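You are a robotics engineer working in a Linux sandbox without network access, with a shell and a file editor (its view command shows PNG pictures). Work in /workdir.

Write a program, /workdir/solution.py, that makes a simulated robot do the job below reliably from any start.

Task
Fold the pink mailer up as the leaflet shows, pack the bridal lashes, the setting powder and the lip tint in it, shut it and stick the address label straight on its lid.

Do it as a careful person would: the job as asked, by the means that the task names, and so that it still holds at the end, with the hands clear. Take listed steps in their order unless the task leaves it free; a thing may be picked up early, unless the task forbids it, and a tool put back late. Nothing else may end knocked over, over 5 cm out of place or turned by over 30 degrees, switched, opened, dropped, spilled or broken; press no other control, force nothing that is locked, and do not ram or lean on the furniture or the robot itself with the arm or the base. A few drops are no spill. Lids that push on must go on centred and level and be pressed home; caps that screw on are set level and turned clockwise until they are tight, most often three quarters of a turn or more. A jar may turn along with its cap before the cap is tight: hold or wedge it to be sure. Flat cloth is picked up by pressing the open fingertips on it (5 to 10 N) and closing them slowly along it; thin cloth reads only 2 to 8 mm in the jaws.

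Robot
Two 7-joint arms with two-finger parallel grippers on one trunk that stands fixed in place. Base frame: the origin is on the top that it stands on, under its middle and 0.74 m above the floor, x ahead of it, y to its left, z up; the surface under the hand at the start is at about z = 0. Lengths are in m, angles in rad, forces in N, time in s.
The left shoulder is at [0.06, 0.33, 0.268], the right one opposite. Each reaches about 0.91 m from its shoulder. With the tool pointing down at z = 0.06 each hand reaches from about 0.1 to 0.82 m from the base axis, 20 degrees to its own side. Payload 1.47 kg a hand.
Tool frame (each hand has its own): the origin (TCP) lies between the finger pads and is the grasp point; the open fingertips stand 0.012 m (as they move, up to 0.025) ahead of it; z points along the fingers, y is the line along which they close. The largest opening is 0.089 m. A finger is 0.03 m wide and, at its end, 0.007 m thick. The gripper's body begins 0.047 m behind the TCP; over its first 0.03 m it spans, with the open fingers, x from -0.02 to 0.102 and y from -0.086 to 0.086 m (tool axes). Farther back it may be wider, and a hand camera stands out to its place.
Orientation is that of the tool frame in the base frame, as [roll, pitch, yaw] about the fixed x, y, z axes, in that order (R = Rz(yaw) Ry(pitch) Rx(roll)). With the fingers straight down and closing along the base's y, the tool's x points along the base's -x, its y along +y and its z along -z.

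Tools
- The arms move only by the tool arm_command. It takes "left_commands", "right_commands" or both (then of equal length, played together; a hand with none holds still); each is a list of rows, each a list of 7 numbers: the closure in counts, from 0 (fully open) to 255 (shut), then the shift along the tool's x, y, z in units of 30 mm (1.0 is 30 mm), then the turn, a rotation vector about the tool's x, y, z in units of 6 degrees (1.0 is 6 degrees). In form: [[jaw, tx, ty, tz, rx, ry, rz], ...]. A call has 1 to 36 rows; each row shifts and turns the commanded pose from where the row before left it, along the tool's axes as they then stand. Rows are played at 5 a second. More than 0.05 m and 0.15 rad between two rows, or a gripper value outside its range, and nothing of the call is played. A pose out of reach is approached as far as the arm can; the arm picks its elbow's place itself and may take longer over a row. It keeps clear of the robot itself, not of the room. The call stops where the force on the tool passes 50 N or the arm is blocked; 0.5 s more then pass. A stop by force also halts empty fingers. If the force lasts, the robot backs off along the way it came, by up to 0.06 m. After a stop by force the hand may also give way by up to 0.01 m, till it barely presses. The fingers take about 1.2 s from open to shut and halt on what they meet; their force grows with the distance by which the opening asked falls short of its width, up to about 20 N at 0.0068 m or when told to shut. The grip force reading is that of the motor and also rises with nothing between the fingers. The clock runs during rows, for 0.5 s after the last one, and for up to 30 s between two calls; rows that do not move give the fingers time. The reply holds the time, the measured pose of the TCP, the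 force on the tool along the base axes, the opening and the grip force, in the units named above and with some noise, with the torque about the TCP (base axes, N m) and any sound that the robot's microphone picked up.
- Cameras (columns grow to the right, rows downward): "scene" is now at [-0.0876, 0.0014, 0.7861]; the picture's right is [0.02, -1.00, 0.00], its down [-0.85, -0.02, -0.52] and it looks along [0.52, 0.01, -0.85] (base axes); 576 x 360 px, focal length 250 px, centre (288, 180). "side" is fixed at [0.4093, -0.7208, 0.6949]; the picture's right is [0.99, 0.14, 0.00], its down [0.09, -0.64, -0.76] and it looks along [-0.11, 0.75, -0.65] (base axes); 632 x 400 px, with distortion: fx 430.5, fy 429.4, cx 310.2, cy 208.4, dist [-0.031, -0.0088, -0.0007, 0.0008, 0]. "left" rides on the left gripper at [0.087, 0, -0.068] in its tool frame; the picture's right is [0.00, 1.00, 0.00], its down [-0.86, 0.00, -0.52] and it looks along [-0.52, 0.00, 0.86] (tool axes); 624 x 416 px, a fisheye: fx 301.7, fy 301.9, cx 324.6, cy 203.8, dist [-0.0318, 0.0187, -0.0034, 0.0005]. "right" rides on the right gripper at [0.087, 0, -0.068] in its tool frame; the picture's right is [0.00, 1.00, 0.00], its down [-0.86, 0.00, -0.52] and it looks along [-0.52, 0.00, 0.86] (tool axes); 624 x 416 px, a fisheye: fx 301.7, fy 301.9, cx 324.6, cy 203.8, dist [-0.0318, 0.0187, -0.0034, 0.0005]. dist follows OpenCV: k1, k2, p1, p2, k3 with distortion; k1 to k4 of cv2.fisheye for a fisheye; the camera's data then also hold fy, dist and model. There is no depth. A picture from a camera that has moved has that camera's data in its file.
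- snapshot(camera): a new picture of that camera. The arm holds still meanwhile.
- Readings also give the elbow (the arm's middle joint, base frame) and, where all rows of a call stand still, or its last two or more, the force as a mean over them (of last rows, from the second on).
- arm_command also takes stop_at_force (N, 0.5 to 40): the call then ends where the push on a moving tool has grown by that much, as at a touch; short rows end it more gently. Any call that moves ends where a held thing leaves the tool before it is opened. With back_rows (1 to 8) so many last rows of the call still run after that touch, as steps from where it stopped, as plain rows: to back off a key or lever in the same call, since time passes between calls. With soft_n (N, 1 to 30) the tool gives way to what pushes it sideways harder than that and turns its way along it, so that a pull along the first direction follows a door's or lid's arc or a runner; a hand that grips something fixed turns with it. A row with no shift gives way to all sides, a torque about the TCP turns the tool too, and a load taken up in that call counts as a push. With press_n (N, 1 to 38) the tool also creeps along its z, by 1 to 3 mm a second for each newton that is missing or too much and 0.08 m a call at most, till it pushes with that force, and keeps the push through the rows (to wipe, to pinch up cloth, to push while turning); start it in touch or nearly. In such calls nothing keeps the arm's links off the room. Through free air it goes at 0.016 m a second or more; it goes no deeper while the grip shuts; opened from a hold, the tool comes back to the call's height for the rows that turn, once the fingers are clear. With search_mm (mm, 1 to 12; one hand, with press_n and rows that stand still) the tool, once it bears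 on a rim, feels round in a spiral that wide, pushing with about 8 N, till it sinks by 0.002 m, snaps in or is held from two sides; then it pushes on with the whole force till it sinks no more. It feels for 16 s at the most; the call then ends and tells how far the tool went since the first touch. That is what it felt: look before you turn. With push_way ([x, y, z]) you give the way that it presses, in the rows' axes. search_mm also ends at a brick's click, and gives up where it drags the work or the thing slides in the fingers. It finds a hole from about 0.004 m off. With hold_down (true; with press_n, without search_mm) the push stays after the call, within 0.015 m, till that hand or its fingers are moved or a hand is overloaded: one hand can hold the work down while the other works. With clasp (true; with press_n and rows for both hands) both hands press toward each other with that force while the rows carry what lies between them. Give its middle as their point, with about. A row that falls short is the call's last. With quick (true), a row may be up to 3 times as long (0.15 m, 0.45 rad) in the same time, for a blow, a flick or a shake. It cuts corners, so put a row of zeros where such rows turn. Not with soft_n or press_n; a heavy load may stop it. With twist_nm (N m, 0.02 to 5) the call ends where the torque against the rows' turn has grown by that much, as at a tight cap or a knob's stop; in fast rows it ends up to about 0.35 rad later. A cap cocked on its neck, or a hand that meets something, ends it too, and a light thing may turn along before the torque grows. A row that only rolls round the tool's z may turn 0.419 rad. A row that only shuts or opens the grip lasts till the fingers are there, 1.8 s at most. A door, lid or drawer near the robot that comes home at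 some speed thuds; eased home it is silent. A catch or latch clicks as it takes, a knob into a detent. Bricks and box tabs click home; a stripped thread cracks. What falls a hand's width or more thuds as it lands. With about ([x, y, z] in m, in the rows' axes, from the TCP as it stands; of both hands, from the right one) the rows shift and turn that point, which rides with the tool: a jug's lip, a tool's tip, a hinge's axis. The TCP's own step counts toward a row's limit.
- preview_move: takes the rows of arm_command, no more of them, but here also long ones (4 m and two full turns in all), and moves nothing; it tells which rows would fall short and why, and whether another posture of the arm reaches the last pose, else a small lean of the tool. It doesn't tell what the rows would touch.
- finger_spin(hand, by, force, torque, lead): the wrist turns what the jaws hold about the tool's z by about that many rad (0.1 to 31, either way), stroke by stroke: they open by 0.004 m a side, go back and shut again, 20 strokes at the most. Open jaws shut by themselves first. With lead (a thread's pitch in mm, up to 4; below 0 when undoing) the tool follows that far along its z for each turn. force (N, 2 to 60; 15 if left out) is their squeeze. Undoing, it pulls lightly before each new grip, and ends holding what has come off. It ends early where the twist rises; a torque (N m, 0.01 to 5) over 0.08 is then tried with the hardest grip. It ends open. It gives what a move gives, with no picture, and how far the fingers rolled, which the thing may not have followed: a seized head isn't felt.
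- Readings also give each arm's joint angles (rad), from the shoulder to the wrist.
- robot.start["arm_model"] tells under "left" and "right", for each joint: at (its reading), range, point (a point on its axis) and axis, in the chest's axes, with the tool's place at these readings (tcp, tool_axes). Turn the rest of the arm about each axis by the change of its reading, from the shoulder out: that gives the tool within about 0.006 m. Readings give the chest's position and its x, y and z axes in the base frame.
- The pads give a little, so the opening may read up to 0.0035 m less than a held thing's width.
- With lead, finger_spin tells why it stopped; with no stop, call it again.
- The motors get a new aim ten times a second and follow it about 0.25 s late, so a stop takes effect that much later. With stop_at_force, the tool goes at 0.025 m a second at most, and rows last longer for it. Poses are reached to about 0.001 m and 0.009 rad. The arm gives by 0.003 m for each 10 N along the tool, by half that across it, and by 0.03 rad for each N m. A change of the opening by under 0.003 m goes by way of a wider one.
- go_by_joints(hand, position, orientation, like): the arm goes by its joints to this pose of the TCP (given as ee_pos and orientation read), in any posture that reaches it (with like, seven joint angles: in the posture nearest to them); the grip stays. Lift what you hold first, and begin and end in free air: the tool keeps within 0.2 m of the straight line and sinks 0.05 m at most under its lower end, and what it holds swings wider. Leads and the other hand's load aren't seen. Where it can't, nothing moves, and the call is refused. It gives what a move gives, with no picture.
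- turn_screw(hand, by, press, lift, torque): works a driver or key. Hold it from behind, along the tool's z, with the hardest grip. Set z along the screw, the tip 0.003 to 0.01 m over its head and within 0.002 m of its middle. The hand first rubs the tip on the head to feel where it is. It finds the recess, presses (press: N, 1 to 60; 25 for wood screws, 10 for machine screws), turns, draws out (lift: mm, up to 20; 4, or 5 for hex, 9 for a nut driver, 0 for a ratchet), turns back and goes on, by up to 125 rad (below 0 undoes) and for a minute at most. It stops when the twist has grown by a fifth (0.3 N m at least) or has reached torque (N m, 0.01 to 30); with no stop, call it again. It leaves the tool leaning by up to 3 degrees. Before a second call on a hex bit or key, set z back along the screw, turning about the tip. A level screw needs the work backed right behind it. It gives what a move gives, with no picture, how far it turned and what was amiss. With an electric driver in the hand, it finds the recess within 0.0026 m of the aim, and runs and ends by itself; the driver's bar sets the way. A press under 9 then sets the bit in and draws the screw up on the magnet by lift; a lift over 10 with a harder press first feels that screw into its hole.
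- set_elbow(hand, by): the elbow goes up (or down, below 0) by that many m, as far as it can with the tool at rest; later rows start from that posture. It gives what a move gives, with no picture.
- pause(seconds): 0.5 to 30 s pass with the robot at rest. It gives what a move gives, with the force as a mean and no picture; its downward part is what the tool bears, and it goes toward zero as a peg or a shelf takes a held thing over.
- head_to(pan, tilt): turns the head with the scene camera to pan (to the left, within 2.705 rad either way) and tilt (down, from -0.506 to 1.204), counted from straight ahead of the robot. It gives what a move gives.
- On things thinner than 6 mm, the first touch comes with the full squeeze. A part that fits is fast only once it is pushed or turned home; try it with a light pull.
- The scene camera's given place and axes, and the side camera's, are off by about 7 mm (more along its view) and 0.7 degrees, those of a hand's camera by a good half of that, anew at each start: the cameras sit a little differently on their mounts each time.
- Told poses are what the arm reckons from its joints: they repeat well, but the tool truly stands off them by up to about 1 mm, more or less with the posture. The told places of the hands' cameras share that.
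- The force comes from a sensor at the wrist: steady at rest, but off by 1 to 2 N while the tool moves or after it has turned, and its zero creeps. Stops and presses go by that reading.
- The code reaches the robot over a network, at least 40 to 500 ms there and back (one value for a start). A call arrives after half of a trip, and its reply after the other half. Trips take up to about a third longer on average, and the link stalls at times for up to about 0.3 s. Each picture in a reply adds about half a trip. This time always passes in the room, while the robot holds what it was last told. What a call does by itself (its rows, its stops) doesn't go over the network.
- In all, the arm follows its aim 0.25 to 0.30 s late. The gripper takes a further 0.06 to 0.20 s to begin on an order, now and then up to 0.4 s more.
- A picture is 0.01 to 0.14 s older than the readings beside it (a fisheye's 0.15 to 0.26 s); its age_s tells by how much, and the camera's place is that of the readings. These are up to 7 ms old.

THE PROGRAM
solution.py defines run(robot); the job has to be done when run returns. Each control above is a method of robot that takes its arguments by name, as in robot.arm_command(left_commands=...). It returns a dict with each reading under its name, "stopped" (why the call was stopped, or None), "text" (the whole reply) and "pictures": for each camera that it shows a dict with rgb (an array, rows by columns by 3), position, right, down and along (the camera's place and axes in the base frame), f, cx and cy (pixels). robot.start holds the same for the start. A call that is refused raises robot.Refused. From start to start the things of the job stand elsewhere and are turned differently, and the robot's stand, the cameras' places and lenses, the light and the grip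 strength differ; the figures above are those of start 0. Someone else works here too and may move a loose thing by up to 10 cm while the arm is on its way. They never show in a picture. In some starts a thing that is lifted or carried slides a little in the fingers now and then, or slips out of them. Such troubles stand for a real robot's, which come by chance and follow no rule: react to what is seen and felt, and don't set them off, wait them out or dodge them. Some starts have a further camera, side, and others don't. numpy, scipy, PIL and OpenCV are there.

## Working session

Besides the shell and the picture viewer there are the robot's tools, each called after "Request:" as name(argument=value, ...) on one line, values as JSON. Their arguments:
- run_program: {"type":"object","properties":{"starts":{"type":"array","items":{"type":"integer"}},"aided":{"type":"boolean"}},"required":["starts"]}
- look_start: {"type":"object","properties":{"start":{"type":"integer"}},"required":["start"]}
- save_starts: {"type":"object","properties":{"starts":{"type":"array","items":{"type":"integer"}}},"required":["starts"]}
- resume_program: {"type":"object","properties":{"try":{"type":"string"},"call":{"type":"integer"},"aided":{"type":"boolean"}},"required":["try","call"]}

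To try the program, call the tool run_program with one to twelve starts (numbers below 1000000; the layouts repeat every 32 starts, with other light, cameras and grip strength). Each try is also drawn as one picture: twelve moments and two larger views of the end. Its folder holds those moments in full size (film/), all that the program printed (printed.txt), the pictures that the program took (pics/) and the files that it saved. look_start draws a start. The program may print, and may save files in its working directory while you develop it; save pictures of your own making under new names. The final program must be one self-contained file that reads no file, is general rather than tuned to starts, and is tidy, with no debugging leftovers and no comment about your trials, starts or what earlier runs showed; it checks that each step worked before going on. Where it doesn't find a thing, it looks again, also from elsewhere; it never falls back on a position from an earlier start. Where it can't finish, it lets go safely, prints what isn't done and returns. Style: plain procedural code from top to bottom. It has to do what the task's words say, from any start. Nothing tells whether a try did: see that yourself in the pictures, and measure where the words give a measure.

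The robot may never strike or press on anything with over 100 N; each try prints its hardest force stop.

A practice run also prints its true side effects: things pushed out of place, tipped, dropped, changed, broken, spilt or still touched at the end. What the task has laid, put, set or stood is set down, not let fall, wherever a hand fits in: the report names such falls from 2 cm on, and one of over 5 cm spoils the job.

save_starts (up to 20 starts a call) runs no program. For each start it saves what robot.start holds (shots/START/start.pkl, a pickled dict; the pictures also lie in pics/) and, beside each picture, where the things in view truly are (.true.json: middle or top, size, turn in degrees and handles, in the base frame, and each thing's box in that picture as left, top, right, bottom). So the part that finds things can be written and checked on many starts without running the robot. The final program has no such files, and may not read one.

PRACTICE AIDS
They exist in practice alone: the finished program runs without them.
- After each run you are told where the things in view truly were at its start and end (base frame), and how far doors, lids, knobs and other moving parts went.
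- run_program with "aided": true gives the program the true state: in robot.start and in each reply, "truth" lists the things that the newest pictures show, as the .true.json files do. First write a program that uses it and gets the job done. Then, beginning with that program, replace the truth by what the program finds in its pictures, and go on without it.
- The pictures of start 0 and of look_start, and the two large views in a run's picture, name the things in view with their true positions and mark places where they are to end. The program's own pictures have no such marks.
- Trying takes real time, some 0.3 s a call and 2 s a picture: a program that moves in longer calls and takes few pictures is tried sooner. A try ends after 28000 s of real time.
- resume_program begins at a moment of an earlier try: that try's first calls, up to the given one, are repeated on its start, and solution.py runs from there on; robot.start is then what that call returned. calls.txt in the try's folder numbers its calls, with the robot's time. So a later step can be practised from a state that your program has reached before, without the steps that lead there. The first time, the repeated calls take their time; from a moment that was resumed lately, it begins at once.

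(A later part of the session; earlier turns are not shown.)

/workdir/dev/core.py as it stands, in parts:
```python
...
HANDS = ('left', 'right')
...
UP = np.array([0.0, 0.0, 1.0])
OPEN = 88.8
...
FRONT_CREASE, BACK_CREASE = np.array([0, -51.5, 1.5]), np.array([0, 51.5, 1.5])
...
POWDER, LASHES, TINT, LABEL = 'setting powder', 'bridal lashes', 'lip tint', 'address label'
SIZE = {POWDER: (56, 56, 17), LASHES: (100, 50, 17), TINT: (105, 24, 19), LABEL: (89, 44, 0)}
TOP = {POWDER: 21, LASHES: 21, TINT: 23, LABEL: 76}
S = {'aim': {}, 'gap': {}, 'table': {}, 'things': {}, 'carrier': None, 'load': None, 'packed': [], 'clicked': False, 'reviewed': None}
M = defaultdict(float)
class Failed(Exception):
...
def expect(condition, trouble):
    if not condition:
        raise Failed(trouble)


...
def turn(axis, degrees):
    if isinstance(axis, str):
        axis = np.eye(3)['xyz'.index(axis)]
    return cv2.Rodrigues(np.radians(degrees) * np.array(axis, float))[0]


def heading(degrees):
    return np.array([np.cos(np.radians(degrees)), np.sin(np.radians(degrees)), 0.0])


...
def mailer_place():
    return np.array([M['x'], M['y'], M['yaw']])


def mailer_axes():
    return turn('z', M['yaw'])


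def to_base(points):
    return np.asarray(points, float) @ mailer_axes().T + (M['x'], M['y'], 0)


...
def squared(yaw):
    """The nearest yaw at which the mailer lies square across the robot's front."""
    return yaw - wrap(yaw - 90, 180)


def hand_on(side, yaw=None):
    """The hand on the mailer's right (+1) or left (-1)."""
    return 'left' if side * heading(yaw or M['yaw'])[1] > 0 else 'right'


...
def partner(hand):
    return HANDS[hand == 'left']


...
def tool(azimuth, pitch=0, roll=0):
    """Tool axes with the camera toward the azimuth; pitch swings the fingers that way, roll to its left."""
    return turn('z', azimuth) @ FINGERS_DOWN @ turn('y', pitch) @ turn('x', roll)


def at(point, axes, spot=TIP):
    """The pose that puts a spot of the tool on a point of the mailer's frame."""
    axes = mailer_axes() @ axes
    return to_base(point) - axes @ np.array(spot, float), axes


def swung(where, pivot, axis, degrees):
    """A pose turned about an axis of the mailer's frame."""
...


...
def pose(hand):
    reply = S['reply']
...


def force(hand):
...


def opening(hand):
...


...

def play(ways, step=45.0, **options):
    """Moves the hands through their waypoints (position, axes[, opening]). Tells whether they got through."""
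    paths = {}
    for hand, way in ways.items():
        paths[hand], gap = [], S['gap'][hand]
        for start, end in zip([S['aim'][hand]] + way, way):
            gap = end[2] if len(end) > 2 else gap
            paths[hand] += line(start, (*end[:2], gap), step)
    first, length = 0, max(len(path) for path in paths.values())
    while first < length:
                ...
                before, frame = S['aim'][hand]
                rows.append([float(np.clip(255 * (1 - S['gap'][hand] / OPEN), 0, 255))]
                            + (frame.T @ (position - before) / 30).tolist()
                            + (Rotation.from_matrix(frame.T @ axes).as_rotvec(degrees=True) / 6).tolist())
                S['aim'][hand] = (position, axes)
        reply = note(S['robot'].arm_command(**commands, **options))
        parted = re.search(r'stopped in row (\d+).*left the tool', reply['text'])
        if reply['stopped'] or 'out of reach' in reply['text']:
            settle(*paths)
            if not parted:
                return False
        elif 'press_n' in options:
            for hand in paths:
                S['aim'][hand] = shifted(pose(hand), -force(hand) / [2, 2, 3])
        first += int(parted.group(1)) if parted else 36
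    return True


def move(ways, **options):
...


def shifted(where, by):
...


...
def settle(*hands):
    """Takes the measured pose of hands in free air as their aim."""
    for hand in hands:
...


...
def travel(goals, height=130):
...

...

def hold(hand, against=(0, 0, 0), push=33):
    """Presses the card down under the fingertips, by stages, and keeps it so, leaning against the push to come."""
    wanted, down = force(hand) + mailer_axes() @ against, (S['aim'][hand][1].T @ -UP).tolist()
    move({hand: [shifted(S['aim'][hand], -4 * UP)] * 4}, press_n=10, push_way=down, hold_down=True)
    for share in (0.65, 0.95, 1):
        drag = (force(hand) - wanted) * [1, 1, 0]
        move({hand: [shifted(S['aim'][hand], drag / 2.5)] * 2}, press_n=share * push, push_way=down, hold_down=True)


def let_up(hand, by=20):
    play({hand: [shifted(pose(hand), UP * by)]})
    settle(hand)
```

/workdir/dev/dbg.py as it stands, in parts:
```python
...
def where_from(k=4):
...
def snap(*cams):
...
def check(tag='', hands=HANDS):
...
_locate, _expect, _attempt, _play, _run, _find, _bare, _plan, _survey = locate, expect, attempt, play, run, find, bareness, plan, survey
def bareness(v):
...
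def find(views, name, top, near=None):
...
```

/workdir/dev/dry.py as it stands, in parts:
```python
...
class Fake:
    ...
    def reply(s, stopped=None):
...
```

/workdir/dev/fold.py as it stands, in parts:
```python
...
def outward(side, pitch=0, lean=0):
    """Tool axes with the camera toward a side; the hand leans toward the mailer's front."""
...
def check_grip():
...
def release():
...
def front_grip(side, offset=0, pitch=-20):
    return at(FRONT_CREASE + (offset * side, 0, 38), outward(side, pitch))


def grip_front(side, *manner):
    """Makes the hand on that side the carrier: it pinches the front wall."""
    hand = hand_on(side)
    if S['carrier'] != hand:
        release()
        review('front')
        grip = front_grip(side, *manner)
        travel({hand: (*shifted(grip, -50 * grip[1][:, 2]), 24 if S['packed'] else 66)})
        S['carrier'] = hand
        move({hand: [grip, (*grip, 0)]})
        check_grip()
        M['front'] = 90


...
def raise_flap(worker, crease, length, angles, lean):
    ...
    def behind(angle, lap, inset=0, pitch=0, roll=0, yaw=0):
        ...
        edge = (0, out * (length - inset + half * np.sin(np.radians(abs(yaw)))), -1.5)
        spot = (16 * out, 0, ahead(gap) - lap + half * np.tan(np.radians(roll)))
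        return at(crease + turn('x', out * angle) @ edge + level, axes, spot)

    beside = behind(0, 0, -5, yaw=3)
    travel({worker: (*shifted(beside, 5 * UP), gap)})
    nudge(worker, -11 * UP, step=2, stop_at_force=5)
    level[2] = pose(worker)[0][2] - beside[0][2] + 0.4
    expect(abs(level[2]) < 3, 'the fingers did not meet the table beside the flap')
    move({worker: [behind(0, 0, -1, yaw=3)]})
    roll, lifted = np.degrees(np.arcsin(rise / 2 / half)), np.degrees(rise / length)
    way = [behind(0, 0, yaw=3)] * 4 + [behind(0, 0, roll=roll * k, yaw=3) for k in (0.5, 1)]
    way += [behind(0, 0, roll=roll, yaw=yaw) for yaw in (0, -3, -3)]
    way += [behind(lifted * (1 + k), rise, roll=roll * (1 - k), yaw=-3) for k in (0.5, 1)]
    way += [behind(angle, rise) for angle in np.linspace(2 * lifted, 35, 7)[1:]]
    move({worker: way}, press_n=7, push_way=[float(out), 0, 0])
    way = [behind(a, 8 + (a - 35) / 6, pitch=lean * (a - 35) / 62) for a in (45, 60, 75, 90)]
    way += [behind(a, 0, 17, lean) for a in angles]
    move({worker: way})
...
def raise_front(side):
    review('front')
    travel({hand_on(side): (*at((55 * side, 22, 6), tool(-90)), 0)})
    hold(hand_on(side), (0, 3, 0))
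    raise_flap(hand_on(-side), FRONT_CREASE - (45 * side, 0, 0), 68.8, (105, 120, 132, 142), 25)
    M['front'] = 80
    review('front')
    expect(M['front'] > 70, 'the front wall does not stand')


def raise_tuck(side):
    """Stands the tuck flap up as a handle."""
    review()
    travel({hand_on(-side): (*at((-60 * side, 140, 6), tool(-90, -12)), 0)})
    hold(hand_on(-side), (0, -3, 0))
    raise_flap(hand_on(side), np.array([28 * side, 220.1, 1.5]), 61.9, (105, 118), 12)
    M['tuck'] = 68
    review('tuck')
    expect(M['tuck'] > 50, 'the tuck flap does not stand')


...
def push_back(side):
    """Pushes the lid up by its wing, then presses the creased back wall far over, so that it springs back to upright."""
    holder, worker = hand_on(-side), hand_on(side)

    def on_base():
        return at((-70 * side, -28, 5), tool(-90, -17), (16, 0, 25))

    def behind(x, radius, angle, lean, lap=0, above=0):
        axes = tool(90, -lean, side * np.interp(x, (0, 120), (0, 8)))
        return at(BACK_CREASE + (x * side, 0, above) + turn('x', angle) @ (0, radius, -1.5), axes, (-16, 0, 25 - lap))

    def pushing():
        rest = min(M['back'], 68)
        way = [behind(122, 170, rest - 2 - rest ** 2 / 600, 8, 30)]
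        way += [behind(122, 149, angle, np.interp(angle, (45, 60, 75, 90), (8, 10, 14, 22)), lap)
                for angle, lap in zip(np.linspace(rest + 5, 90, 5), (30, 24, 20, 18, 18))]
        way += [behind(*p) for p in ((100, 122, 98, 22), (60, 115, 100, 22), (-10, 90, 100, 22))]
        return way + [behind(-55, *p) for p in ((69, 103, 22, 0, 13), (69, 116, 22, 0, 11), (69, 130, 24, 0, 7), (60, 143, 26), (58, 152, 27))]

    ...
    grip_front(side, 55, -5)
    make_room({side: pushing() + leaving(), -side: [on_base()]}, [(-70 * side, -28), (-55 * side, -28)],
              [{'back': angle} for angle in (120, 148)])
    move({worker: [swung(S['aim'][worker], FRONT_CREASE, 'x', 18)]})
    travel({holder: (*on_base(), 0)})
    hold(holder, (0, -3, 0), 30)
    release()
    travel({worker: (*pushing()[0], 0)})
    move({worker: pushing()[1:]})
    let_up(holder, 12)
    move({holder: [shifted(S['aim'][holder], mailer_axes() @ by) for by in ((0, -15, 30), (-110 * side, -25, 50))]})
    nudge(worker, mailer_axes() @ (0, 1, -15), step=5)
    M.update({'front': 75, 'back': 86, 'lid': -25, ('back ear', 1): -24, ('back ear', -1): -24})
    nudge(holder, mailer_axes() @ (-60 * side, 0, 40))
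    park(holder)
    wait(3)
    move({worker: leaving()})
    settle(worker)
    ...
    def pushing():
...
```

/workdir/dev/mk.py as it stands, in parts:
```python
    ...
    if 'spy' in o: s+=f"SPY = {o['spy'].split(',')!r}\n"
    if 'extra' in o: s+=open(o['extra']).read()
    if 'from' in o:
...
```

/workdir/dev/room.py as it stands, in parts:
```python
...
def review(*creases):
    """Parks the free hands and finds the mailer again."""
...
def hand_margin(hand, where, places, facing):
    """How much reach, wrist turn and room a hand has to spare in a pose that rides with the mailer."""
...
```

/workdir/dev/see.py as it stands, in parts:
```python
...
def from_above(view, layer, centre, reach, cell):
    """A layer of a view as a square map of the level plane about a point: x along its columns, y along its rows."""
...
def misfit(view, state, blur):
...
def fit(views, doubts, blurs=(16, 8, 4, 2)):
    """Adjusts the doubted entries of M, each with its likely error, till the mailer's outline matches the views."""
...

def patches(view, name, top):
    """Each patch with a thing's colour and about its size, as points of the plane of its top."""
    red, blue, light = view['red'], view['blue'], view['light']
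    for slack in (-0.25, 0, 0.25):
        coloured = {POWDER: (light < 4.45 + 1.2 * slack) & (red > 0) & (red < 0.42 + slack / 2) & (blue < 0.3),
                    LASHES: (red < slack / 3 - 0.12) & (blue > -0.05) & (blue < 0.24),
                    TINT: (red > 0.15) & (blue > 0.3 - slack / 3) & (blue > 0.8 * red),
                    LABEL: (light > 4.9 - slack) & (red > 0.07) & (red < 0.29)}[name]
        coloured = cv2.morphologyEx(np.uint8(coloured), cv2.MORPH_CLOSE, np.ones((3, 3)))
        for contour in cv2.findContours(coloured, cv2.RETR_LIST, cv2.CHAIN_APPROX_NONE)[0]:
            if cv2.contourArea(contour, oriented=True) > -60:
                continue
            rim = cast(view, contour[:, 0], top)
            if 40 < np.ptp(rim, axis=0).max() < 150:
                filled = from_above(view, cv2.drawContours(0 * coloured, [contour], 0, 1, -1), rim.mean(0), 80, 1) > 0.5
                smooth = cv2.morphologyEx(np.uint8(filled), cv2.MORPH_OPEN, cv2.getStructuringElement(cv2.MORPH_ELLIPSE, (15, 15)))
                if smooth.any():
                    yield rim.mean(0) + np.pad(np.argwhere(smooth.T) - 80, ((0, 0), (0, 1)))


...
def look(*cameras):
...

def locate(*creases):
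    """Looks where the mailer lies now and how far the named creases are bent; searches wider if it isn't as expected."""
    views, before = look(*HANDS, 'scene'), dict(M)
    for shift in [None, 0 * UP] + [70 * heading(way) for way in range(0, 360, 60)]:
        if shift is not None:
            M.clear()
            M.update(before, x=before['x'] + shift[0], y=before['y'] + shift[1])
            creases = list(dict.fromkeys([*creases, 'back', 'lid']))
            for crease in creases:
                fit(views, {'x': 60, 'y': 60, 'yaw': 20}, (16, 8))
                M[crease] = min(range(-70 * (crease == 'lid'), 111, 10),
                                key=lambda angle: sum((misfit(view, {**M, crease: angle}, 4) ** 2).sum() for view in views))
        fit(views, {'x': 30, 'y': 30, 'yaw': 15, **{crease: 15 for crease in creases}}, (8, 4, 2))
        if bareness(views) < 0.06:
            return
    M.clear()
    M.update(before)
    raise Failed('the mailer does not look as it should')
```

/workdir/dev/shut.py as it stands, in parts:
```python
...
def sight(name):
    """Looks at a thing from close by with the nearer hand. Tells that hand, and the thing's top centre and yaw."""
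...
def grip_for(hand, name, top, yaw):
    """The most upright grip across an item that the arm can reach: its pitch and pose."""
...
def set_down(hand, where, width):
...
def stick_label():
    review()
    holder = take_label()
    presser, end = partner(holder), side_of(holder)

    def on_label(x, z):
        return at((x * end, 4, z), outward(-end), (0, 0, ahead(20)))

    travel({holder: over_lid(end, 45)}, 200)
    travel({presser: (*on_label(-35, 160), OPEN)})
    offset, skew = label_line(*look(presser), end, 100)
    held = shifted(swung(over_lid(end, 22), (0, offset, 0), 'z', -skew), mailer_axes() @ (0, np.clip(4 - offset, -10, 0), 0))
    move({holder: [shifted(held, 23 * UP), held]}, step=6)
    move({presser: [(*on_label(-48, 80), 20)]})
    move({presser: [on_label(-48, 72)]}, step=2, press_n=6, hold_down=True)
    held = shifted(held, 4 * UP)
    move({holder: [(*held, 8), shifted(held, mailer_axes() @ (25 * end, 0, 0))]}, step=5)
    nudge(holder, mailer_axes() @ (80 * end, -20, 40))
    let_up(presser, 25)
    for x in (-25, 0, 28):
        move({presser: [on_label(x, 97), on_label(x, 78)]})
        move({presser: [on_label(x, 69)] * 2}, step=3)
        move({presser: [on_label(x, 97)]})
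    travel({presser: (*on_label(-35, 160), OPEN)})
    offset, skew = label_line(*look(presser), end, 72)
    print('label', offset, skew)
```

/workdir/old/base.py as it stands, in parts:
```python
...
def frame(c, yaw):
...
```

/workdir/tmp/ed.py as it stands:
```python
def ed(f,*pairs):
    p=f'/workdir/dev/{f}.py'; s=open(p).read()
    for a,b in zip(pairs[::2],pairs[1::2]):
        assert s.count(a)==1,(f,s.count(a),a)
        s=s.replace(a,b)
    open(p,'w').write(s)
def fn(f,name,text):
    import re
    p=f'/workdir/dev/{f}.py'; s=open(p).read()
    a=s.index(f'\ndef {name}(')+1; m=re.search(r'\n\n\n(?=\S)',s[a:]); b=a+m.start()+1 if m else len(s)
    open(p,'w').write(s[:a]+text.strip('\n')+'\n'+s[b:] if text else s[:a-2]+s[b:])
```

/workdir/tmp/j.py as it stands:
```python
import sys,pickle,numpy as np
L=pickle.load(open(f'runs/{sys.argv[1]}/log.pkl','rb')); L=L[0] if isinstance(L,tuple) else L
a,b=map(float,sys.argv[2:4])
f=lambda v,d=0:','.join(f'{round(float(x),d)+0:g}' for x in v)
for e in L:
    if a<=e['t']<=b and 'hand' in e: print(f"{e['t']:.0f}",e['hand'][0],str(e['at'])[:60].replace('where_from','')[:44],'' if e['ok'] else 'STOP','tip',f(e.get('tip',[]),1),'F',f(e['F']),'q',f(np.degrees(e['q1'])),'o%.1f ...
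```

View /workdir/tmp/o.png

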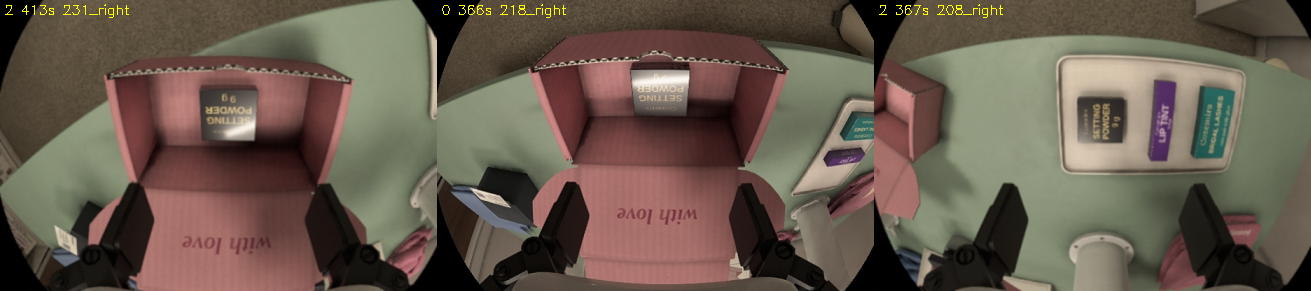

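```bash
cd /workdir && cat > tmp/e.py <<'E'
exec(open('tmp/ed.py').read())
fn('core','hold','''
def hold(hand, against=(0, 0, 0), push=33):
    """Presses the card down under the fingertips, by stages, leaning against the push to come."""
    wanted = force(hand) + mailer_axes() @ against + push * UP
    for _ in range(12):
        excess = force(hand) - wanted
        if np.linalg.norm(excess) < 4:
            return
        move({hand: [shifted(S['aim'][hand], np.clip(excess / 4, -4, 4))] * 3})
    raise Failed('the fingers found nothing to press on')
''')
ed('core',"""def let_up(hand, by=20):
    play({hand: [shifted(pose(hand), UP * by)]})""","""def let_up(hand, by=20):
    play({hand: [shifted(pose(hand), UP * by)]})""")
ed('fold',"""    expect(abs(level[2]) < 3, 'the fingers did not meet the table beside the flap')
""","""    expect(abs(level[2]) < 3, 'the fingers did not meet the table beside the flap')
    hold(partner(worker), (0, -3 * out, 0))
""","""    hold(hand_on(side), (0, 3, 0))
""","","""    hold(hand_on(-side), (0, -3, 0))
""","",
"""    return at(FRONT_CREASE + (offset * side, 0, 38), outward(side, pitch))
""","""    return at(FRONT_CREASE + (offset * side, 0, 38), outward(side, pitch))
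""",
"""        grip = front_grip(side, *manner)
        travel({hand: (*shifted(grip, -50 * grip[1][:, 2]), 24 if S['packed'] else 66)})
        S['carrier'] = hand
        move({hand: [grip, (*grip, 0)]})
        check_grip()
        M['front'] = 90
""","""        upright = front_grip(side, *manner)
        grip = swung(swung(upright, FRONT_CREASE, 'x', M['base']), BACK_CREASE, 'x', -M['base'])
        travel({hand: (*shifted(grip, -50 * grip[1][:, 2]), 24 if S['packed'] else 66)})
        S['carrier'] = hand
        move({hand: [grip, (*grip, 0), upright]})
        check_grip()
        M.update(front=90, base=0)
""")
ed('core',"settle(*paths)\n","settle(*HANDS if reply['stopped'] else paths)\n")
ed('see',"""def patches(view, name, top):
    \"\"\"Each patch with a thing's colour and about its size, as points of the plane of its top.\"\"\"
    red, blue, light = view['red'], view['blue'], view['light']
    for slack in (-0.25, 0, 0.25):
        coloured = {POWDER: (light < 4.45 + 1.2 * slack) & (red > 0) & (red < 0.42 + slack / 2) & (blue < 0.3),
                    LASHES: (red < slack / 3 - 0.12) & (blue > -0.05) & (blue < 0.24),
                    TINT: (red > 0.15) & (blue > 0.3 - slack / 3) & (blue > 0.8 * red),
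                    LABEL: (light > 4.9 - slack) & (red > 0.07) & (red < 0.29)}[name]
        coloured = cv2.morphologyEx(np.uint8(coloured), cv2.MORPH_CLOSE, np.ones((3, 3)))
""","""def colour_of(view, name, slack):
    red, blue, light = view['red'], view['blue'], view['light']
    return np.uint8({POWDER: (light < 4.45 + 1.2 * slack) & (red > 0) & (red < 0.42 + slack / 2) & (blue < 0.3),
                     LASHES: (red < slack / 3 - 0.12) & (blue > -0.05) & (blue < 0.24),
                     TINT: (red > 0.15) & (blue > 0.3 - slack / 3) & (blue > 0.8 * red),
                     LABEL: (light > 4.9 - slack) & (red > 0.07) & (red < 0.29)}[name])


def shows(view, name, centre):
    return from_above(view, colour_of(view, name, 0.15), centre, SIZE[name][1] / 2, 2).mean() > 0.25


def patches(view, name, top):
    \"\"\"Each patch with a thing's colour and about its size, as points of the plane of its top.\"\"\"
    for slack in (-0.25, 0, 0.25):
        coloured = cv2.morphologyEx(colour_of(view, name, slack), cv2.MORPH_CLOSE, np.ones((3, 3)))
""")
fn('see','locate','''
def locate(*creases):
    """Looks where the mailer lies now and how far the named creases are bent; searches wider if it isn't as expected."""
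    views, before = look(*HANDS, 'scene'), dict(M)

    def wrongness(change):
        return sum((misfit(view, {**M, **change}, 4) ** 2).sum() for view in views)

    for shift in [None, 0 * UP] + [70 * heading(way) for way in range(0, 360, 60)]:
        if shift is not None:
            M.clear()
            M.update(before, x=before['x'] + shift[0], y=before['y'] + shift[1])
            creases = list(dict.fromkeys(['back', 'lid', *creases]))
            choices = [[{'base': base, 'back': back, 'lid': lid} for back in range(0, 91, 10) for lid in (-25, 0) for base in (0, back)]]
            for changes in choices + [[{crease: angle} for angle in range(-70 * (crease == 'lid'), 111, 10)] for crease in creases[1:]]:
                fit(views, {'x': 60, 'y': 60, 'yaw': 20}, (16, 8))
                M.update(min(changes, key=wrongness))
        fit(views, {'x': 30, 'y': 30, 'yaw': 15, **{crease: 15 for crease in [*creases] + ['base'] * bool(M['base'])}}, (8, 4, 2))
        if bareness(views) < 0.06:
            return
    M.clear()
    M.update(before)
    raise Failed('the mailer does not look as it should')
''')
fn('shut','pack','''
def pick_up(name):
    """Grips an item, after a last look from just above it. Tells the hand, its pitch, and the item's top centre in the tool's frame."""
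    width = SIZE[name][1]
    hand, top, yaw = sight(name)
    for _ in range(3):
        travel({hand: (*shifted(grip_for(hand, name, top, yaw)[1], 35 * UP), OPEN)}, 0)
        views, before = look(hand), top
        top, yaw = S['things'][name] = find(views, name, TOP[name], top) or (top, yaw)
        expect(shows(*views, name, top), 'it is no longer there')
        if np.linalg.norm(top - before) < 8:
            break
    pitch, grip = grip_for(hand, name, top, yaw)
    move({hand: [(*S['aim'][hand], width + 24), shifted(grip, 25 * UP), grip, (*grip, 0)]})
    expect(abs(opening(hand) - width) < 7, 'the fingers missed it')
    S['load'] = hand, grip, width
    return hand, pitch, grip[1].T @ (top - grip[0])


def pack(name):
    """Lays an item in the middle of the mailer, on top of those already in it."""
    length, width, height = SIZE[name]
    place = (0, 4, 3 + height + sum(SIZE[other][2] for other in S['packed']))
    release()
    review('lid')
    hand, pitch, spot = pick_up(name)
    ways = [at(place, tool(azimuth, pitch), spot) for azimuth in ((-90,) if length == width else (0, 180))]
    set_down(hand, max(ways, key=lambda where: hand_margin(hand, where, mailer_place(), squared(M['yaw']))), width)
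    move({hand: [(*shifted(S['aim'][hand], 30 * UP), OPEN)]})
    expect(shows(*look(hand), name, to_base(place)), 'it is not seen in the mailer')
    S['packed'].append(name)
''')
ed('shut',"""    move({presser: [on_label(-48, 72)]}, step=2, press_n=6, hold_down=True)
""","""    move({presser: [on_label(-48, 72)]}, step=2, press_n=6, hold_down=True)
""")
ed('dbg',"""def play(ways, step=45.0, **options):
""","""SLOW = ()
def play(ways, step=45.0, **options):
    if not options and any(n + ':' in where_from(1) for n in SLOW) and len(ways) == 1 and len(*ways.values()) > 1:
        (h, way), = ways.items()
        for w in way:
            if not _play({h: [w]}, step): return False
            snap('side' if 'side' in CAMS else 'scene', partner(h)); check(where_from(1), (h,))
        return True
""")
E
python3 tmp/e.py && sed -i "s/    if 'extra' in o/    if 'slow' in o: s+=f\"SLOW = {o['slow'].split(',')!r}\\\\n\"\n    if 'extra' in o/" dev/mk.py && python3 dev/mk.py "from=081_start1:raise the back" spy=push_back slow=push_back "stop=lock one"
```

```text
resume 081_start1 call 63 ('raise the back wall', 104.1) ['62 103.0 s arm_command', '63 104.1 s pause', '64 104.2 s snapshot', '65 104.3 s snapshot', '66 104.4 s snapshot']
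```

Request:
resume_program(try="081_start1", call=63, aided=true)

```text
start 1: the program ran to its end; ended at 176 s after 62 calls; force stops 0; side effects: none; picture: runs/082_start1/film.png
truly, at the start (base frame, m): pink mailer middle [0.281, -0.053, 0.002], turned 103.0 degrees; bridal lashes middle [0.375, -0.383, 0.013], turned 89.0 degrees; pink mailer inside top [0.277, -0.053, 0.003], turned 103.0 degrees; setting powder middle [0.219, -0.381, 0.013], turned 89.0 degrees; lip tint middle [0.297, -0.382, 0.014], turned 89.0 degrees; address label middle [0.398, 0.292, 0.076], turned 61.0 degrees; folded pyjama top middle [0.075, -0.622, 0.031], turned 90.0 degrees; folded pyjama top middle [0.078, -0.616, 0.01], turned 89.0 degrees; pink mailer front wall middle [0.365, -0.034, 0.002], turned to 0.0 degrees (shut 90.0, open 0.0); pink mailer right front ear middle [0.339, 0.076, 0.002], turned to -0.0 degrees (shut 90.0, open 0.0); pink mailer left front ear middle [0.388, -0.144, 0.002], turned to -0.0 degrees (shut 90.0, open 0.0); pink mailer right outer wall middle [0.253, 0.072, 0.002], turned to -0.0 degrees (shut 90.0, open 0.0); pink mailer left outer wall middle [0.309, -0.178, 0.002], turned to -0.0 degrees (shut 90.0, open 0.0); pink mailer right wall top middle [0.245, 0.109, 0.002], turned to -0.0 degrees (shut 90.0, open 0.0); pink mailer left wall top middle [0.317, -0.214, 0.002], turned to -0.0 degrees (shut 90.0, open 0.0); pink mailer right inner wall middle [0.237, 0.145, 0.002], turned to -0.0 degrees (shut 90.0, open 0.0)
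truly, at the end (base frame, m): pink mailer middle [0.415, -0.037, 0.002], turned 72.0 degrees; bridal lashes middle [0.375, -0.383, 0.013], turned 89.0 degrees; pink mailer inside top [0.411, -0.036, 0.003], turned 72.0 degrees; setting powder middle [0.219, -0.381, 0.013], turned 89.0 degrees; lip tint middle [0.297, -0.382, 0.014], turned 89.0 degrees; address label middle [0.398, 0.292, 0.076], turned 61.0 degrees; pink mailer right lid wing middle [0.377, 0.089, 0.114], turned to -1.2 degrees (shut 90.0, open 0.0); pink mailer left lid wing middle [0.31, -0.115, 0.114], turned to 1.0 degrees (shut 90.0, open 0.0); pink mailer tuck flap middle [0.307, -0.001, 0.186], turned to -1.2 degrees (shut 90.0, open 0.0); label feeder middle [0.345, 0.322, 0.038], turned 61.0 degrees; pink mailer right back ear middle [0.389, 0.087, 0.034], turned to -31.4 degrees (shut 90.0, open 0.0); pink mailer left front ear middle [0.438, -0.164, 0.033], turned to -0.9 degrees (shut 90.0, open 0.0); pink mailer left inner wall middle [0.351, -0.23, 0.002], turned to -0.0 degrees (shut 90.0, open 0.0); pink mailer lid middle [0.343, -0.013, 0.115], turned to -27.5 degrees (shut 90.0, open 0.0); pink mailer left wall top middle [0.362, -0.195, 0.002], turned to -0.0 degrees (shut 90.0, open 0.0); pink mailer right inner wall middle [0.479, 0.155, 0.002], turned to -0.0 degrees (shut 90.0, open 0.0)
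truly, parts that move: pink mailer front wall turns from 90 (shut) to 0 (open) degrees: 0 at the start, 0 to 137.4 on the way, 72.7 at the end; pink mailer right front ear turns from 90 (shut) to 0 (open) degrees: -0 at the start, -5 to -0 on the way, -0.9 at the end; pink mailer left front ear turns from 90 (shut) to 0 (open) degrees: -0 at the start, -5 to -0 on the way, -0.9 at the end; pink mailer right outer wall turns from 90 (shut) to 0 (open) degrees: -0 at the start, -0 to 2.5 on the way, 0.1 at the end; pink mailer left outer wall turns from 90 (shut) to 0 (open) degrees: -0 at the start, -0 to 0.9 on the way, 0 at the end; pink mailer right wall top turns from 90 (shut) to 0 (open) degrees: -0 at the start, -0 to -0 on the way, -0 at the end; pink mailer left wall top turns from 90 (shut) to 0 (open) degrees: -0 at the start, -0 to -0 on the way, -0 at the end; pink mailer right inner wall turns from 90 (shut) to 0 (open) degrees: -0 at the start, -0 to -0 on the way, -0 at the end
```

```bash
cd /workdir && cat runs/082_start1/log.txt | cut -c1-150 | sed 's/push_back://' | head -24; python3 tmp/j.py 082_start1 118 130 | grep hold | cut -c1-110 | sed 's/hold.*tip//'
```

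```text
# find the things t104.1
# raise the back wall t104.1
  loc t105 (361,-55,82) fw=90/90 bw=28/28 d=0.7,0.4,-0.3 b0.6 0s
  room 855 361,-55,82 -60 -> 411,-35,72 12,11
  make_room:669 t112 L(204,116,235)F(1,-2,1)o88.8 R(-54,-51,41)F(0,0,0)o2.7 fw=90/90 bw=28/28 d=1,-0.4,-0.3 tilt=1
  loc t113 (412,-35,72) fw=90/90 bw=28/28 d=0.4,1.4,-0.1 tilt=1 b0.5 0s
  857 t115 L(203,118,235)F(0,-2,1)o88.8 R(-53,-62,39)F(0,1,0)o2.7 fw=72/90 bw=27/28 d=0.4,1.4,-0.1 tilt=1
  travel:245 t120 L(69,-12,9)F(1,-2,1)o0.0 R(-53,-62,39)F(0,0,0)o2.7 fw=72/90 bw=27/28 d=0.4,1.4,-0.1 tilt=1
  hold:271 t121 L(69,-11,7)F(0,-1,4)o0.0 R(-54,-62,38)F(1,0,-2)o2.7 fw=72/90 bw=27/28 d=0.4,1.4,-0.1
  hold:271 t122 L(69,-11,6)F(1,1,11)o0.0 R(-54,-62,38)F(1,0,-3)o2.7 fw=72/90 bw=27/28 d=0.4,1.4,-0.1
  hold:271 t124 L(69,-11,6)F(3,2,19)o0.0 R(-54,-62,38)F(1,0,-4)o2.7 fw=72/90 bw=27/28 d=0.7,0.5,-0.1
  hold:271 t125 L(69,-12,6)F(2,2,24)o0.0 R(-54,-62,38)F(0,0,-4)o2.7 fw=73/90 bw=27/28 d=0.7,0.5,-0.1
  hold:271 t126 L(69,-12,6)F(2,0,26)o0.0 R(-54,-62,38)F(0,0,-4)o2.7 fw=73/90 bw=27/28 d=0.7,0.5,-0.1
  hold:271 t128 L(69,-12,6)F(1,-1,27)o0.0 R(-54,-62,38)F(0,0,-4)o2.7 fw=73/90 bw=27/28 d=0.7,0.5,-0.1
  hold:271 t129 L(69,-12,6)F(1,-3,26)o0.0 R(-54,-62,38)F(0,0,-4)o2.7 fw=73/90 bw=27/28 d=0.7,0.5,-0.1
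  hold:271 t130 L(69,-12,6)F(2,-1,30)o0.0 R(-54,-62,38)F(0,0,-4)o2.7 fw=73/90 bw=27/28 d=0.7,0.5,-0.1
  hold:271 t132 L(69,-12,6)F(1,-3,29)o0.0 R(-54,-62,38)F(-1,0,-4)o2.7 fw=73/90 bw=27/28 d=0.7,0.5,-0.1
  let_go:687 t134 L(69,-12,6)F(1,-3,29)o0.0 R(-58,-76,82)F(0,0,0)o40.0 fw=73/90 bw=27/28 d=0.7,0.5,-0.1
  travel:245 t143 L(69,-11,6)F(0,-3,29)o0.0 R(-118,219,40)F(1,1,0)o0.0 fw=73/90 bw=27/28 d=0.7,0.5,-0.1
  862 t147 L(70,-12,6)F(0,-6,28)o0.0 R(61,17,34)F(-3,6,19)o0.0 fw=73/90 bw=141/28 l=-62/-0 rbe=-12/0 d=0.4,1.4,-0.1
  let_up:276 t148 L(71,-12,18)F(1,-6,0)o0.0 R(62,16,32)F(1,4,14)o0.0 fw=73/90 bw=143/28 l=-62/-0 rbe=-15/0 d=1.7,0.8,-0.1
  864 t149 L(180,-35,69)F(0,-2,1)o0.0 R(62,16,30)F(2,3,11)o0.0 fw=73/90 bw=145/28 l=-30/-0 rbe=-18/0 d=1.7,0.8,-0.1
  865 t151 L(180,-35,69)F(0,-2,1)o0.0 R(62,13,26)F(-5,2,30)o0.0 fw=73/90 bw=149/28 l=-30/-0 rbe=-27/0 d=1.7,0.8,-0.1
  867 t152 L(240,-35,109)F(0,-2,1)o0.0 R(62,12,24)F(-3,0,27)o0.0 fw=73/75 bw=151/86 l=-29/-25 rbe=-35/-24 d=1.7,0.8,-0.1
121 l  69.3,-11.2,6.7 F 1,0,4 q 19,34,19,104,-6,59,22 o0.0
122 l  69.3,-11.3,6.4 F 0,1,11 q 19,34,19,105,-6,59,22 o0.0
124 l  69.2,-11.5,6.2 F -1,3,19 q 19,34,19,105,-6,59,22 o0.0
125 l  69.3,-11.6,6.1 F -1,3,24 q 19,34,19,105,-6,58,22 o0.0
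126 l  69.3,-11.7,6 F 0,2,26 q 19,34,19,106,-6,58,22 o0.0
128 l  69.3,-11.7,5.9 F 1,1,27 q 19,33,19,106,-6,57,22 o0.0
129 l  69.3,-11.6,5.8 F 3,0,26 q 19,33,19,106,-6,57,22 o0.0
```

```bash
cd /workdir && sed -i "s/if not options and any(n + ':' in where_from(1) for n in SLOW)/if not options and where_from(1).split(':')[0] in SLOW/" dev/dbg.py && sed -i 's/np.linalg.norm(excess) < 4:/np.linalg.norm(excess) < 5:/' dev/core.py && python3 dev/mk.py "from=081_start1:raise the back" slow=push_back "stop=pack"
```

```text
resume 081_start1 call 63 ('raise the back wall', 104.1) ['62 103.0 s arm_command', '63 104.1 s pause', '64 104.2 s snapshot', '65 104.3 s snapshot', '66 104.4 s snapshot']
```

Request:
resume_program(try="081_start1", call=63, aided=true)

```text
start 1: the program ran to its end; ended at 373 s after 295 calls; force stops 0; side effects: none; picture: runs/083_start1/film.png
truly, at the start (base frame, m): pink mailer middle [0.281, -0.053, 0.002], turned 103.0 degrees; bridal lashes middle [0.375, -0.383, 0.013], turned 89.0 degrees; pink mailer inside top [0.277, -0.053, 0.003], turned 103.0 degrees; setting powder middle [0.219, -0.381, 0.013], turned 89.0 degrees; lip tint middle [0.297, -0.382, 0.014], turned 89.0 degrees; address label middle [0.398, 0.292, 0.076], turned 61.0 degrees; folded pyjama top middle [0.075, -0.622, 0.031], turned 90.0 degrees; folded pyjama top middle [0.078, -0.616, 0.01], turned 89.0 degrees; pink mailer front wall middle [0.365, -0.034, 0.002], turned to 0.0 degrees (shut 90.0, open 0.0); pink mailer right front ear middle [0.339, 0.076, 0.002], turned to -0.0 degrees (shut 90.0, open 0.0); pink mailer left front ear middle [0.388, -0.144, 0.002], turned to -0.0 degrees (shut 90.0, open 0.0); pink mailer right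 outer wall middle [0.253, 0.072, 0.002], turned to -0.0 degrees (shut 90.0, open 0.0); pink mailer left outer wall middle [0.309, -0.178, 0.002], turned to -0.0 degrees (shut 90.0, open 0.0); pink mailer right wall top middle [0.245, 0.109, 0.002], turned to -0.0 degrees (shut 90.0, open 0.0); pink mailer left wall top middle [0.317, -0.214, 0.002], turned to -0.0 degrees (shut 90.0, open 0.0); pink mailer right inner wall middle [0.237, 0.145, 0.002], turned to -0.0 degrees (shut 90.0, open 0.0)
truly, at the end (base frame, m): pink mailer middle [0.406, -0.003, 0.027], turned 54.0 degrees; bridal lashes middle [0.375, -0.383, 0.013], turned 89.0 degrees; pink mailer inside top [0.402, 0.0, 0.026], turned 54.0 degrees; setting powder middle [0.219, -0.381, 0.013], turned 89.0 degrees; lip tint middle [0.297, -0.382, 0.014], turned 89.0 degrees; address label middle [0.398, 0.292, 0.076], turned 61.0 degrees; pink mailer left front ear middle [0.372, -0.117, 0.084], turned to -0.8 degrees (shut 90.0, open 0.0); label feeder middle [0.345, 0.322, 0.038], turned 61.0 degrees; pink mailer left inner wall middle [0.286, -0.167, 0.027], turned to 0.1 degrees (shut 90.0, open 0.0); pink mailer left wall top middle [0.308, -0.137, 0.027], turned to 0.1 degrees (shut 90.0, open 0.0); pink mailer right lid wing middle [0.337, 0.18, 0.002], turned to 0.4 degrees (shut 90.0, open 0.0); pink mailer right front ear middle [0.505, 0.065, 0.084], turned to -1.3 degrees (shut 90.0, open 0.0); pink mailer right inner wall middle [0.525, 0.161, 0.028], turned to -0.0 degrees (shut 90.0, open 0.0); pink mailer right wall top middle [0.503, 0.132, 0.027], turned to -0.0 degrees (shut 90.0, open 0.0); pink mailer left outer wall middle [0.33, -0.106, 0.027], turned to 0.0 degrees (shut 90.0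, open 0.0); pink mailer right back ear middle [0.409, 0.134, 0.002], turned to 0.3 degrees (shut 90.0, open 0.0)
truly, parts that move: pink mailer front wall turns from 90 (shut) to 0 (open) degrees: 0 at the start, 0 to 90 on the way, 70.4 at the end; pink mailer right front ear turns from 90 (shut) to 0 (open) degrees: -0 at the start, -1.3 to -0 on the way, -1.3 at the end; pink mailer left front ear turns from 90 (shut) to 0 (open) degrees: -0 at the start, -1 to -0 on the way, -0.8 at the end; pink mailer right outer wall turns from 90 (shut) to 0 (open) degrees: -0 at the start, -0 to 0.9 on the way, 0.6 at the end; pink mailer left outer wall turns from 90 (shut) to 0 (open) degrees: -0 at the start, -0 to 0.6 on the way, 0 at the end; pink mailer right wall top turns from 90 (shut) to 0 (open) degrees: -0 at the start, -0 to -0 on the way, -0 at the end; pink mailer left wall top turns from 90 (shut) to 0 (open) degrees: -0 at the start, -0 to 0.1 on the way, 0.1 at the end; pink mailer right inner wall turns from 90 (shut) to 0 (open) degrees: -0 at the start, -0 to -0 on the way, -0 at the end
Trying to raise the back wall: the back wall does not stand.
Trying to raise the back wall: the back wall does not stand.
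Trying to raise the back wall: the back wall does not stand.
Not done: raise the back wall, lock one side, lock the other side, pack the setting powder, pack the bridal lashes, pack the lip tint, fold one wing, fold the other wing, bend the tuck flap, shut the lid, stick the label on.
```

```bash
cd /workdir && cat runs/083_start1/log.txt | cut -c1-130 | sed 's/push_back://' | head -50
```

```text
# find the things t104.1
# raise the back wall t104.1
  loc t105 (361,-55,82) fw=90/90 bw=28/28 d=0.5,0.4,-0.3 b0.7 0s
  room 855 361,-55,82 -60 -> 421,-35,72 12,13
  loc t113 (423,-34,72) fw=90/90 bw=28/28 d=0.1,0.6,-0.1 tilt=1 b0.5 0s
  862 t140 R(-118,189,50)F(0,1,0)o0.0 fw=73/90 bw=33/28 d=-0.2,1.5,-0.1
  862 t142 R(-119,166,84)F(0,1,0)o0.0 fw=73/90 bw=46/28 d=-0.2,1.5,-0.1
  862 t143 R(-119,135,109)F(-1,1,-1)o0.0 fw=73/90 bw=57/28 l=4/0 llw=11/0 d=-0.2,1.5,-0.1
  862 t144 R(-120,101,123)F(0,2,-1)o0.0 fw=73/90 bw=66/28 l=4/0 llw=28/0 d=-0.9,0.3,-0.1
  862 t145 R(-120,61,128)F(0,2,-1)o0.0 fw=73/90 bw=74/28 l=5/0 llw=50/0 d=-0.9,0.3,0.9
  862 t146 R(-101,51,116)F(-5,3,2)o0.0 fw=73/90 bw=76/28 l=8/0 llw=73/0 d=5.2,10.7,-7.1
  862 t148 R(-61,46,109)F(1,1,0)o0.0 fw=73/90 bw=30/28 llw=42/0 d=7.8,15.7,-11.1
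  862 t149 R(10,51,84)F(0,0,0)o0.0 fw=73/90 bw=30/28 llw=42/0 d=7.8,15.7,-11.1
  862 t151 R(55,52,76)F(0,0,0)o0.0 fw=73/90 bw=30/28 llw=42/0 d=7.8,15.7,-11.1
  862 t152 R(56,37,69)F(1,0,0)o0.0 fw=73/90 bw=30/28 d=7.8,15.7,-11.1
  862 t153 R(55,22,56)F(1,1,0)o0.0 fw=73/90 bw=30/28 d=7.8,15.7,-11.1
  862 t154 R(56,18,32)F(1,0,0)o0.0 fw=73/90 bw=30/28 d=7.8,15.7,-11.1
  862 t155 R(55,14,23)F(1,0,0)o0.0 fw=73/90 bw=30/28 d=7.8,15.7,-11.1
  864 t157 L(71,-25,48)F(1,-2,1)o0.0 fw=72/90 bw=29/28 d=6.8,15.4,-11.1 tilt=12
  864 t159 L(180,-35,69)F(0,-3,1)o0.0 fw=72/90 bw=29/28 d=7.8,18.9,-11.1 tilt=24
  870 t170 R(55,17,22)F(1,0,0)o0.0 fw=72/75 bw=26/86 l=-1/-25 lbe=0/-24 rbe=0/-24 d=7.8,18.9,-11.1 tilt=24
  870 t171 R(55,26,35)F(1,0,0)o0.0 fw=72/75 bw=26/86 l=-0/-25 rbe=0/-24 d=8.5,20.1,-11.1 tilt=26
  870 t172 R(55,43,46)F(1,0,0)o0.0 fw=72/75 bw=26/86 l=-0/-25 lbe=0/-24 rbe=0/-24 d=8.5,20.1,-11.1 tilt=26
  870 t173 R(55,61,51)F(1,0,0)o0.0 fw=72/75 bw=26/86 l=-0/-25 lbe=0/-24 llw=42/0 rbe=0/-24 d=8.5,20.1,-11.1 tilt=26
  870 t174 R(55,91,44)F(1,0,0)o0.0 fw=72/75 bw=26/86 l=-0/-25 lbe=0/-24 llw=42/0 rbe=0/-24 d=8.5,20.1,-11.1 tilt=26
  870 t176 R(10,140,46)F(1,0,0)o0.0 fw=72/75 bw=26/86 l=-0/-25 lbe=0/-24 llw=42/0 rbe=0/-24 d=8.5,20.1,-11.1 tilt=26
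  870 t177 R(-20,190,62)F(0,0,0)o0.0 bw=26/86 l=-0/-25 lbe=0/-24 llw=42/0 rbe=0/-24 d=8.5,20.1,-11.1 tilt=26
  loc t190 (412,-21,61) rbe=0/-24 d=-1.8,5.6,0.5 tilt=26 b1.6 4s
  FAIL the back wall does not stand 873 <module>:74
  at fail t190 L(200,126,236)F(1,-1,1)o88.3 R(-235,-120,233)F(0,0,0)o88.3 rbe=0/-24 d=-1.8,5.6,0.5 tilt=26
  room 855 412,-21,61 -11 -> 402,-1,56 14,5
  loc t206 (401,-3,56) fw=89/90 bw=28/33 lbe=0/-24 llw=42/0 d=0.2,0.7,-0.6 tilt=1 b0.8 0s
  862 t234 R(-117,182,60)F(0,1,0)o0.0 fw=73/90 bw=29/33 l=-1/-12 tf=-0/6 lbe=0/-24 llw=42/0 rbe=0/-24 d=-0.6,0.1,0.4
  862 t235 R(-119,159,91)F(0,1,0)o0.0 fw=73/90 bw=38/33 l=-0/-12 tf=-0/6 lbe=0/-24 llw=46/0 rbe=0/-24 d=-0.6,0.1,0.4
  862 t236 R(-119,130,113)F(0,1,0)o0.0 fw=73/90 bw=47/33 l=1/-12 tf=-0/6 lbe=0/-24 llw=54/0 rbe=0/-24 d=-0.6,0.1,0.4
  862 t237 R(-119,97,125)F(0,1,0)o0.0 fw=73/90 bw=52/33 l=2/-12 lbe=0/-24 llw=65/0 rbe=0/-24 d=-0.6,0.1,0.4
  862 t238 R(-119,61,129)F(1,1,0)o0.0 fw=73/90 bw=33/33 lbe=0/-24 llw=42/0 rbe=0/-24 d=-0.6,0.1,0.4
  862 t240 R(-100,51,117)F(0,0,0)o0.0 fw=73/90 bw=33/33 lbe=0/-24 llw=42/0 rbe=0/-24 d=-0.6,0.1,0.4
  862 t241 R(-59,47,109)F(1,0,0)o0.0 fw=73/90 bw=33/33 l=0/-12 lbe=0/-24 llw=42/0 rbe=0/-24 d=-0.6,0.1,0.4
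  862 t242 R(10,51,84)F(0,1,0)o0.0 fw=73/90 bw=33/33 l=0/-12 llw=42/0 rbe=0/-24 d=-0.6,0.1,0.4
  862 t243 R(56,52,76)F(1,0,0)o0.0 fw=73/90 bw=33/33 l=0/-12 tf=-0/6 rbe=0/-24 d=-0.6,0.1,0.4
  862 t244 R(56,38,70)F(1,1,0)o0.0 fw=73/90 bw=33/33 l=0/-12 tf=-0/6 rbe=0/-24 d=-0.6,0.1,0.4
  862 t245 R(55,22,57)F(1,1,0)o0.0 fw=73/90 bw=33/33 l=0/-12 lbe=0/-24 rbe=0/-24 d=-0.6,0.1,0.4
  862 t246 R(54,18,32)F(1,1,0)o0.0 fw=73/90 bw=33/33 l=0/-12 lbe=0/-24 rbe=0/-24 d=-0.6,0.1,0.4
  862 t248 R(55,15,24)F(1,0,0)o0.0 fw=73/90 bw=32/33 l=0/-12 lbe=0/-24 rbe=0/-24 d=-0.6,0.1,0.4
  864 t250 L(68,-27,47)F(1,-2,1)o0.0 fw=72/90 bw=32/33 l=0/-12 lbe=0/-24 rbe=0/-24 d=-0.9,2.4,0.4 tilt=11
  864 t252 L(179,-37,68)F(1,-2,1)o0.0 fw=72/90 bw=30/33 l=-0/-12 rbe=0/-24 d=-0.7,7.4,0.4 tilt=28
  870 t263 R(54,17,23)F(1,1,0)o0.0 fw=72/75 bw=28/86 l=-0/-25 lbe=0/-24 rbe=0/-24 d=-0.7,7.4,0.4 tilt=28
  870 t264 R(55,27,36)F(1,0,0)o0.0 fw=72/75 bw=28/86 l=-0/-25 lbe=0/-24 rbe=0/-24 d=-0.7,7.4,0.4 tilt=28
  870 t265 R(55,44,47)F(1,1,0)o0.0 fw=72/75 bw=28/86 l=-0/-25 lbe=0/-24 rbe=0/-24 d=-0.7,7.4,0.4 tilt=28
```

```bash
cd /workdir && cat > tmp/e.py <<'E'
exec(open('tmp/ed.py').read())
ed('fold',"""        axes = tool(90, -lean, side * np.interp(x, (0, 120), (0, 8)))
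        return at(BACK_CREASE + (x * side, 0, above) + turn('x', angle) @ (0, radius, -1.5), axes, (-16, 0, 25 - lap))
""","""        axes = tool(90, -lean, side * np.interp(x, (0, 100), (0, 8)))
        position, axes = at(BACK_CREASE + (x * side, 0, above) + turn('x', angle) @ (0, radius, -1.5), axes, (-16, 0, 25 - lap))
        return position, axes @ turn('z', 90 * side * (lap > 0))
""","""        way = [behind(122, 170, rest - 2 - rest ** 2 / 600, 8, 30)]
        way += [behind(122, 149, angle,""","""        way = [behind(104, 180, rest - 2 - rest ** 2 / 600, 8, 30)]
        way += [behind(104, 155, angle,""","""((100, 122, 98, 22), (60, 115, 100, 22),""","""((98, 128, 98, 22), (60, 115, 100, 22),""",
"""    move({worker: pushing()[1:]})
""","""    free = force(worker)
    move({worker: pushing()[1:]})
    expect((force(worker) - free)[2] > 5, 'the lid slipped off the fingers')
""","Pushes the lid up by its wing,","Pushes the lid up by the root of its wing,")
E
python3 tmp/e.py && python3 dev/mk.py
```

```text
(no output)
```

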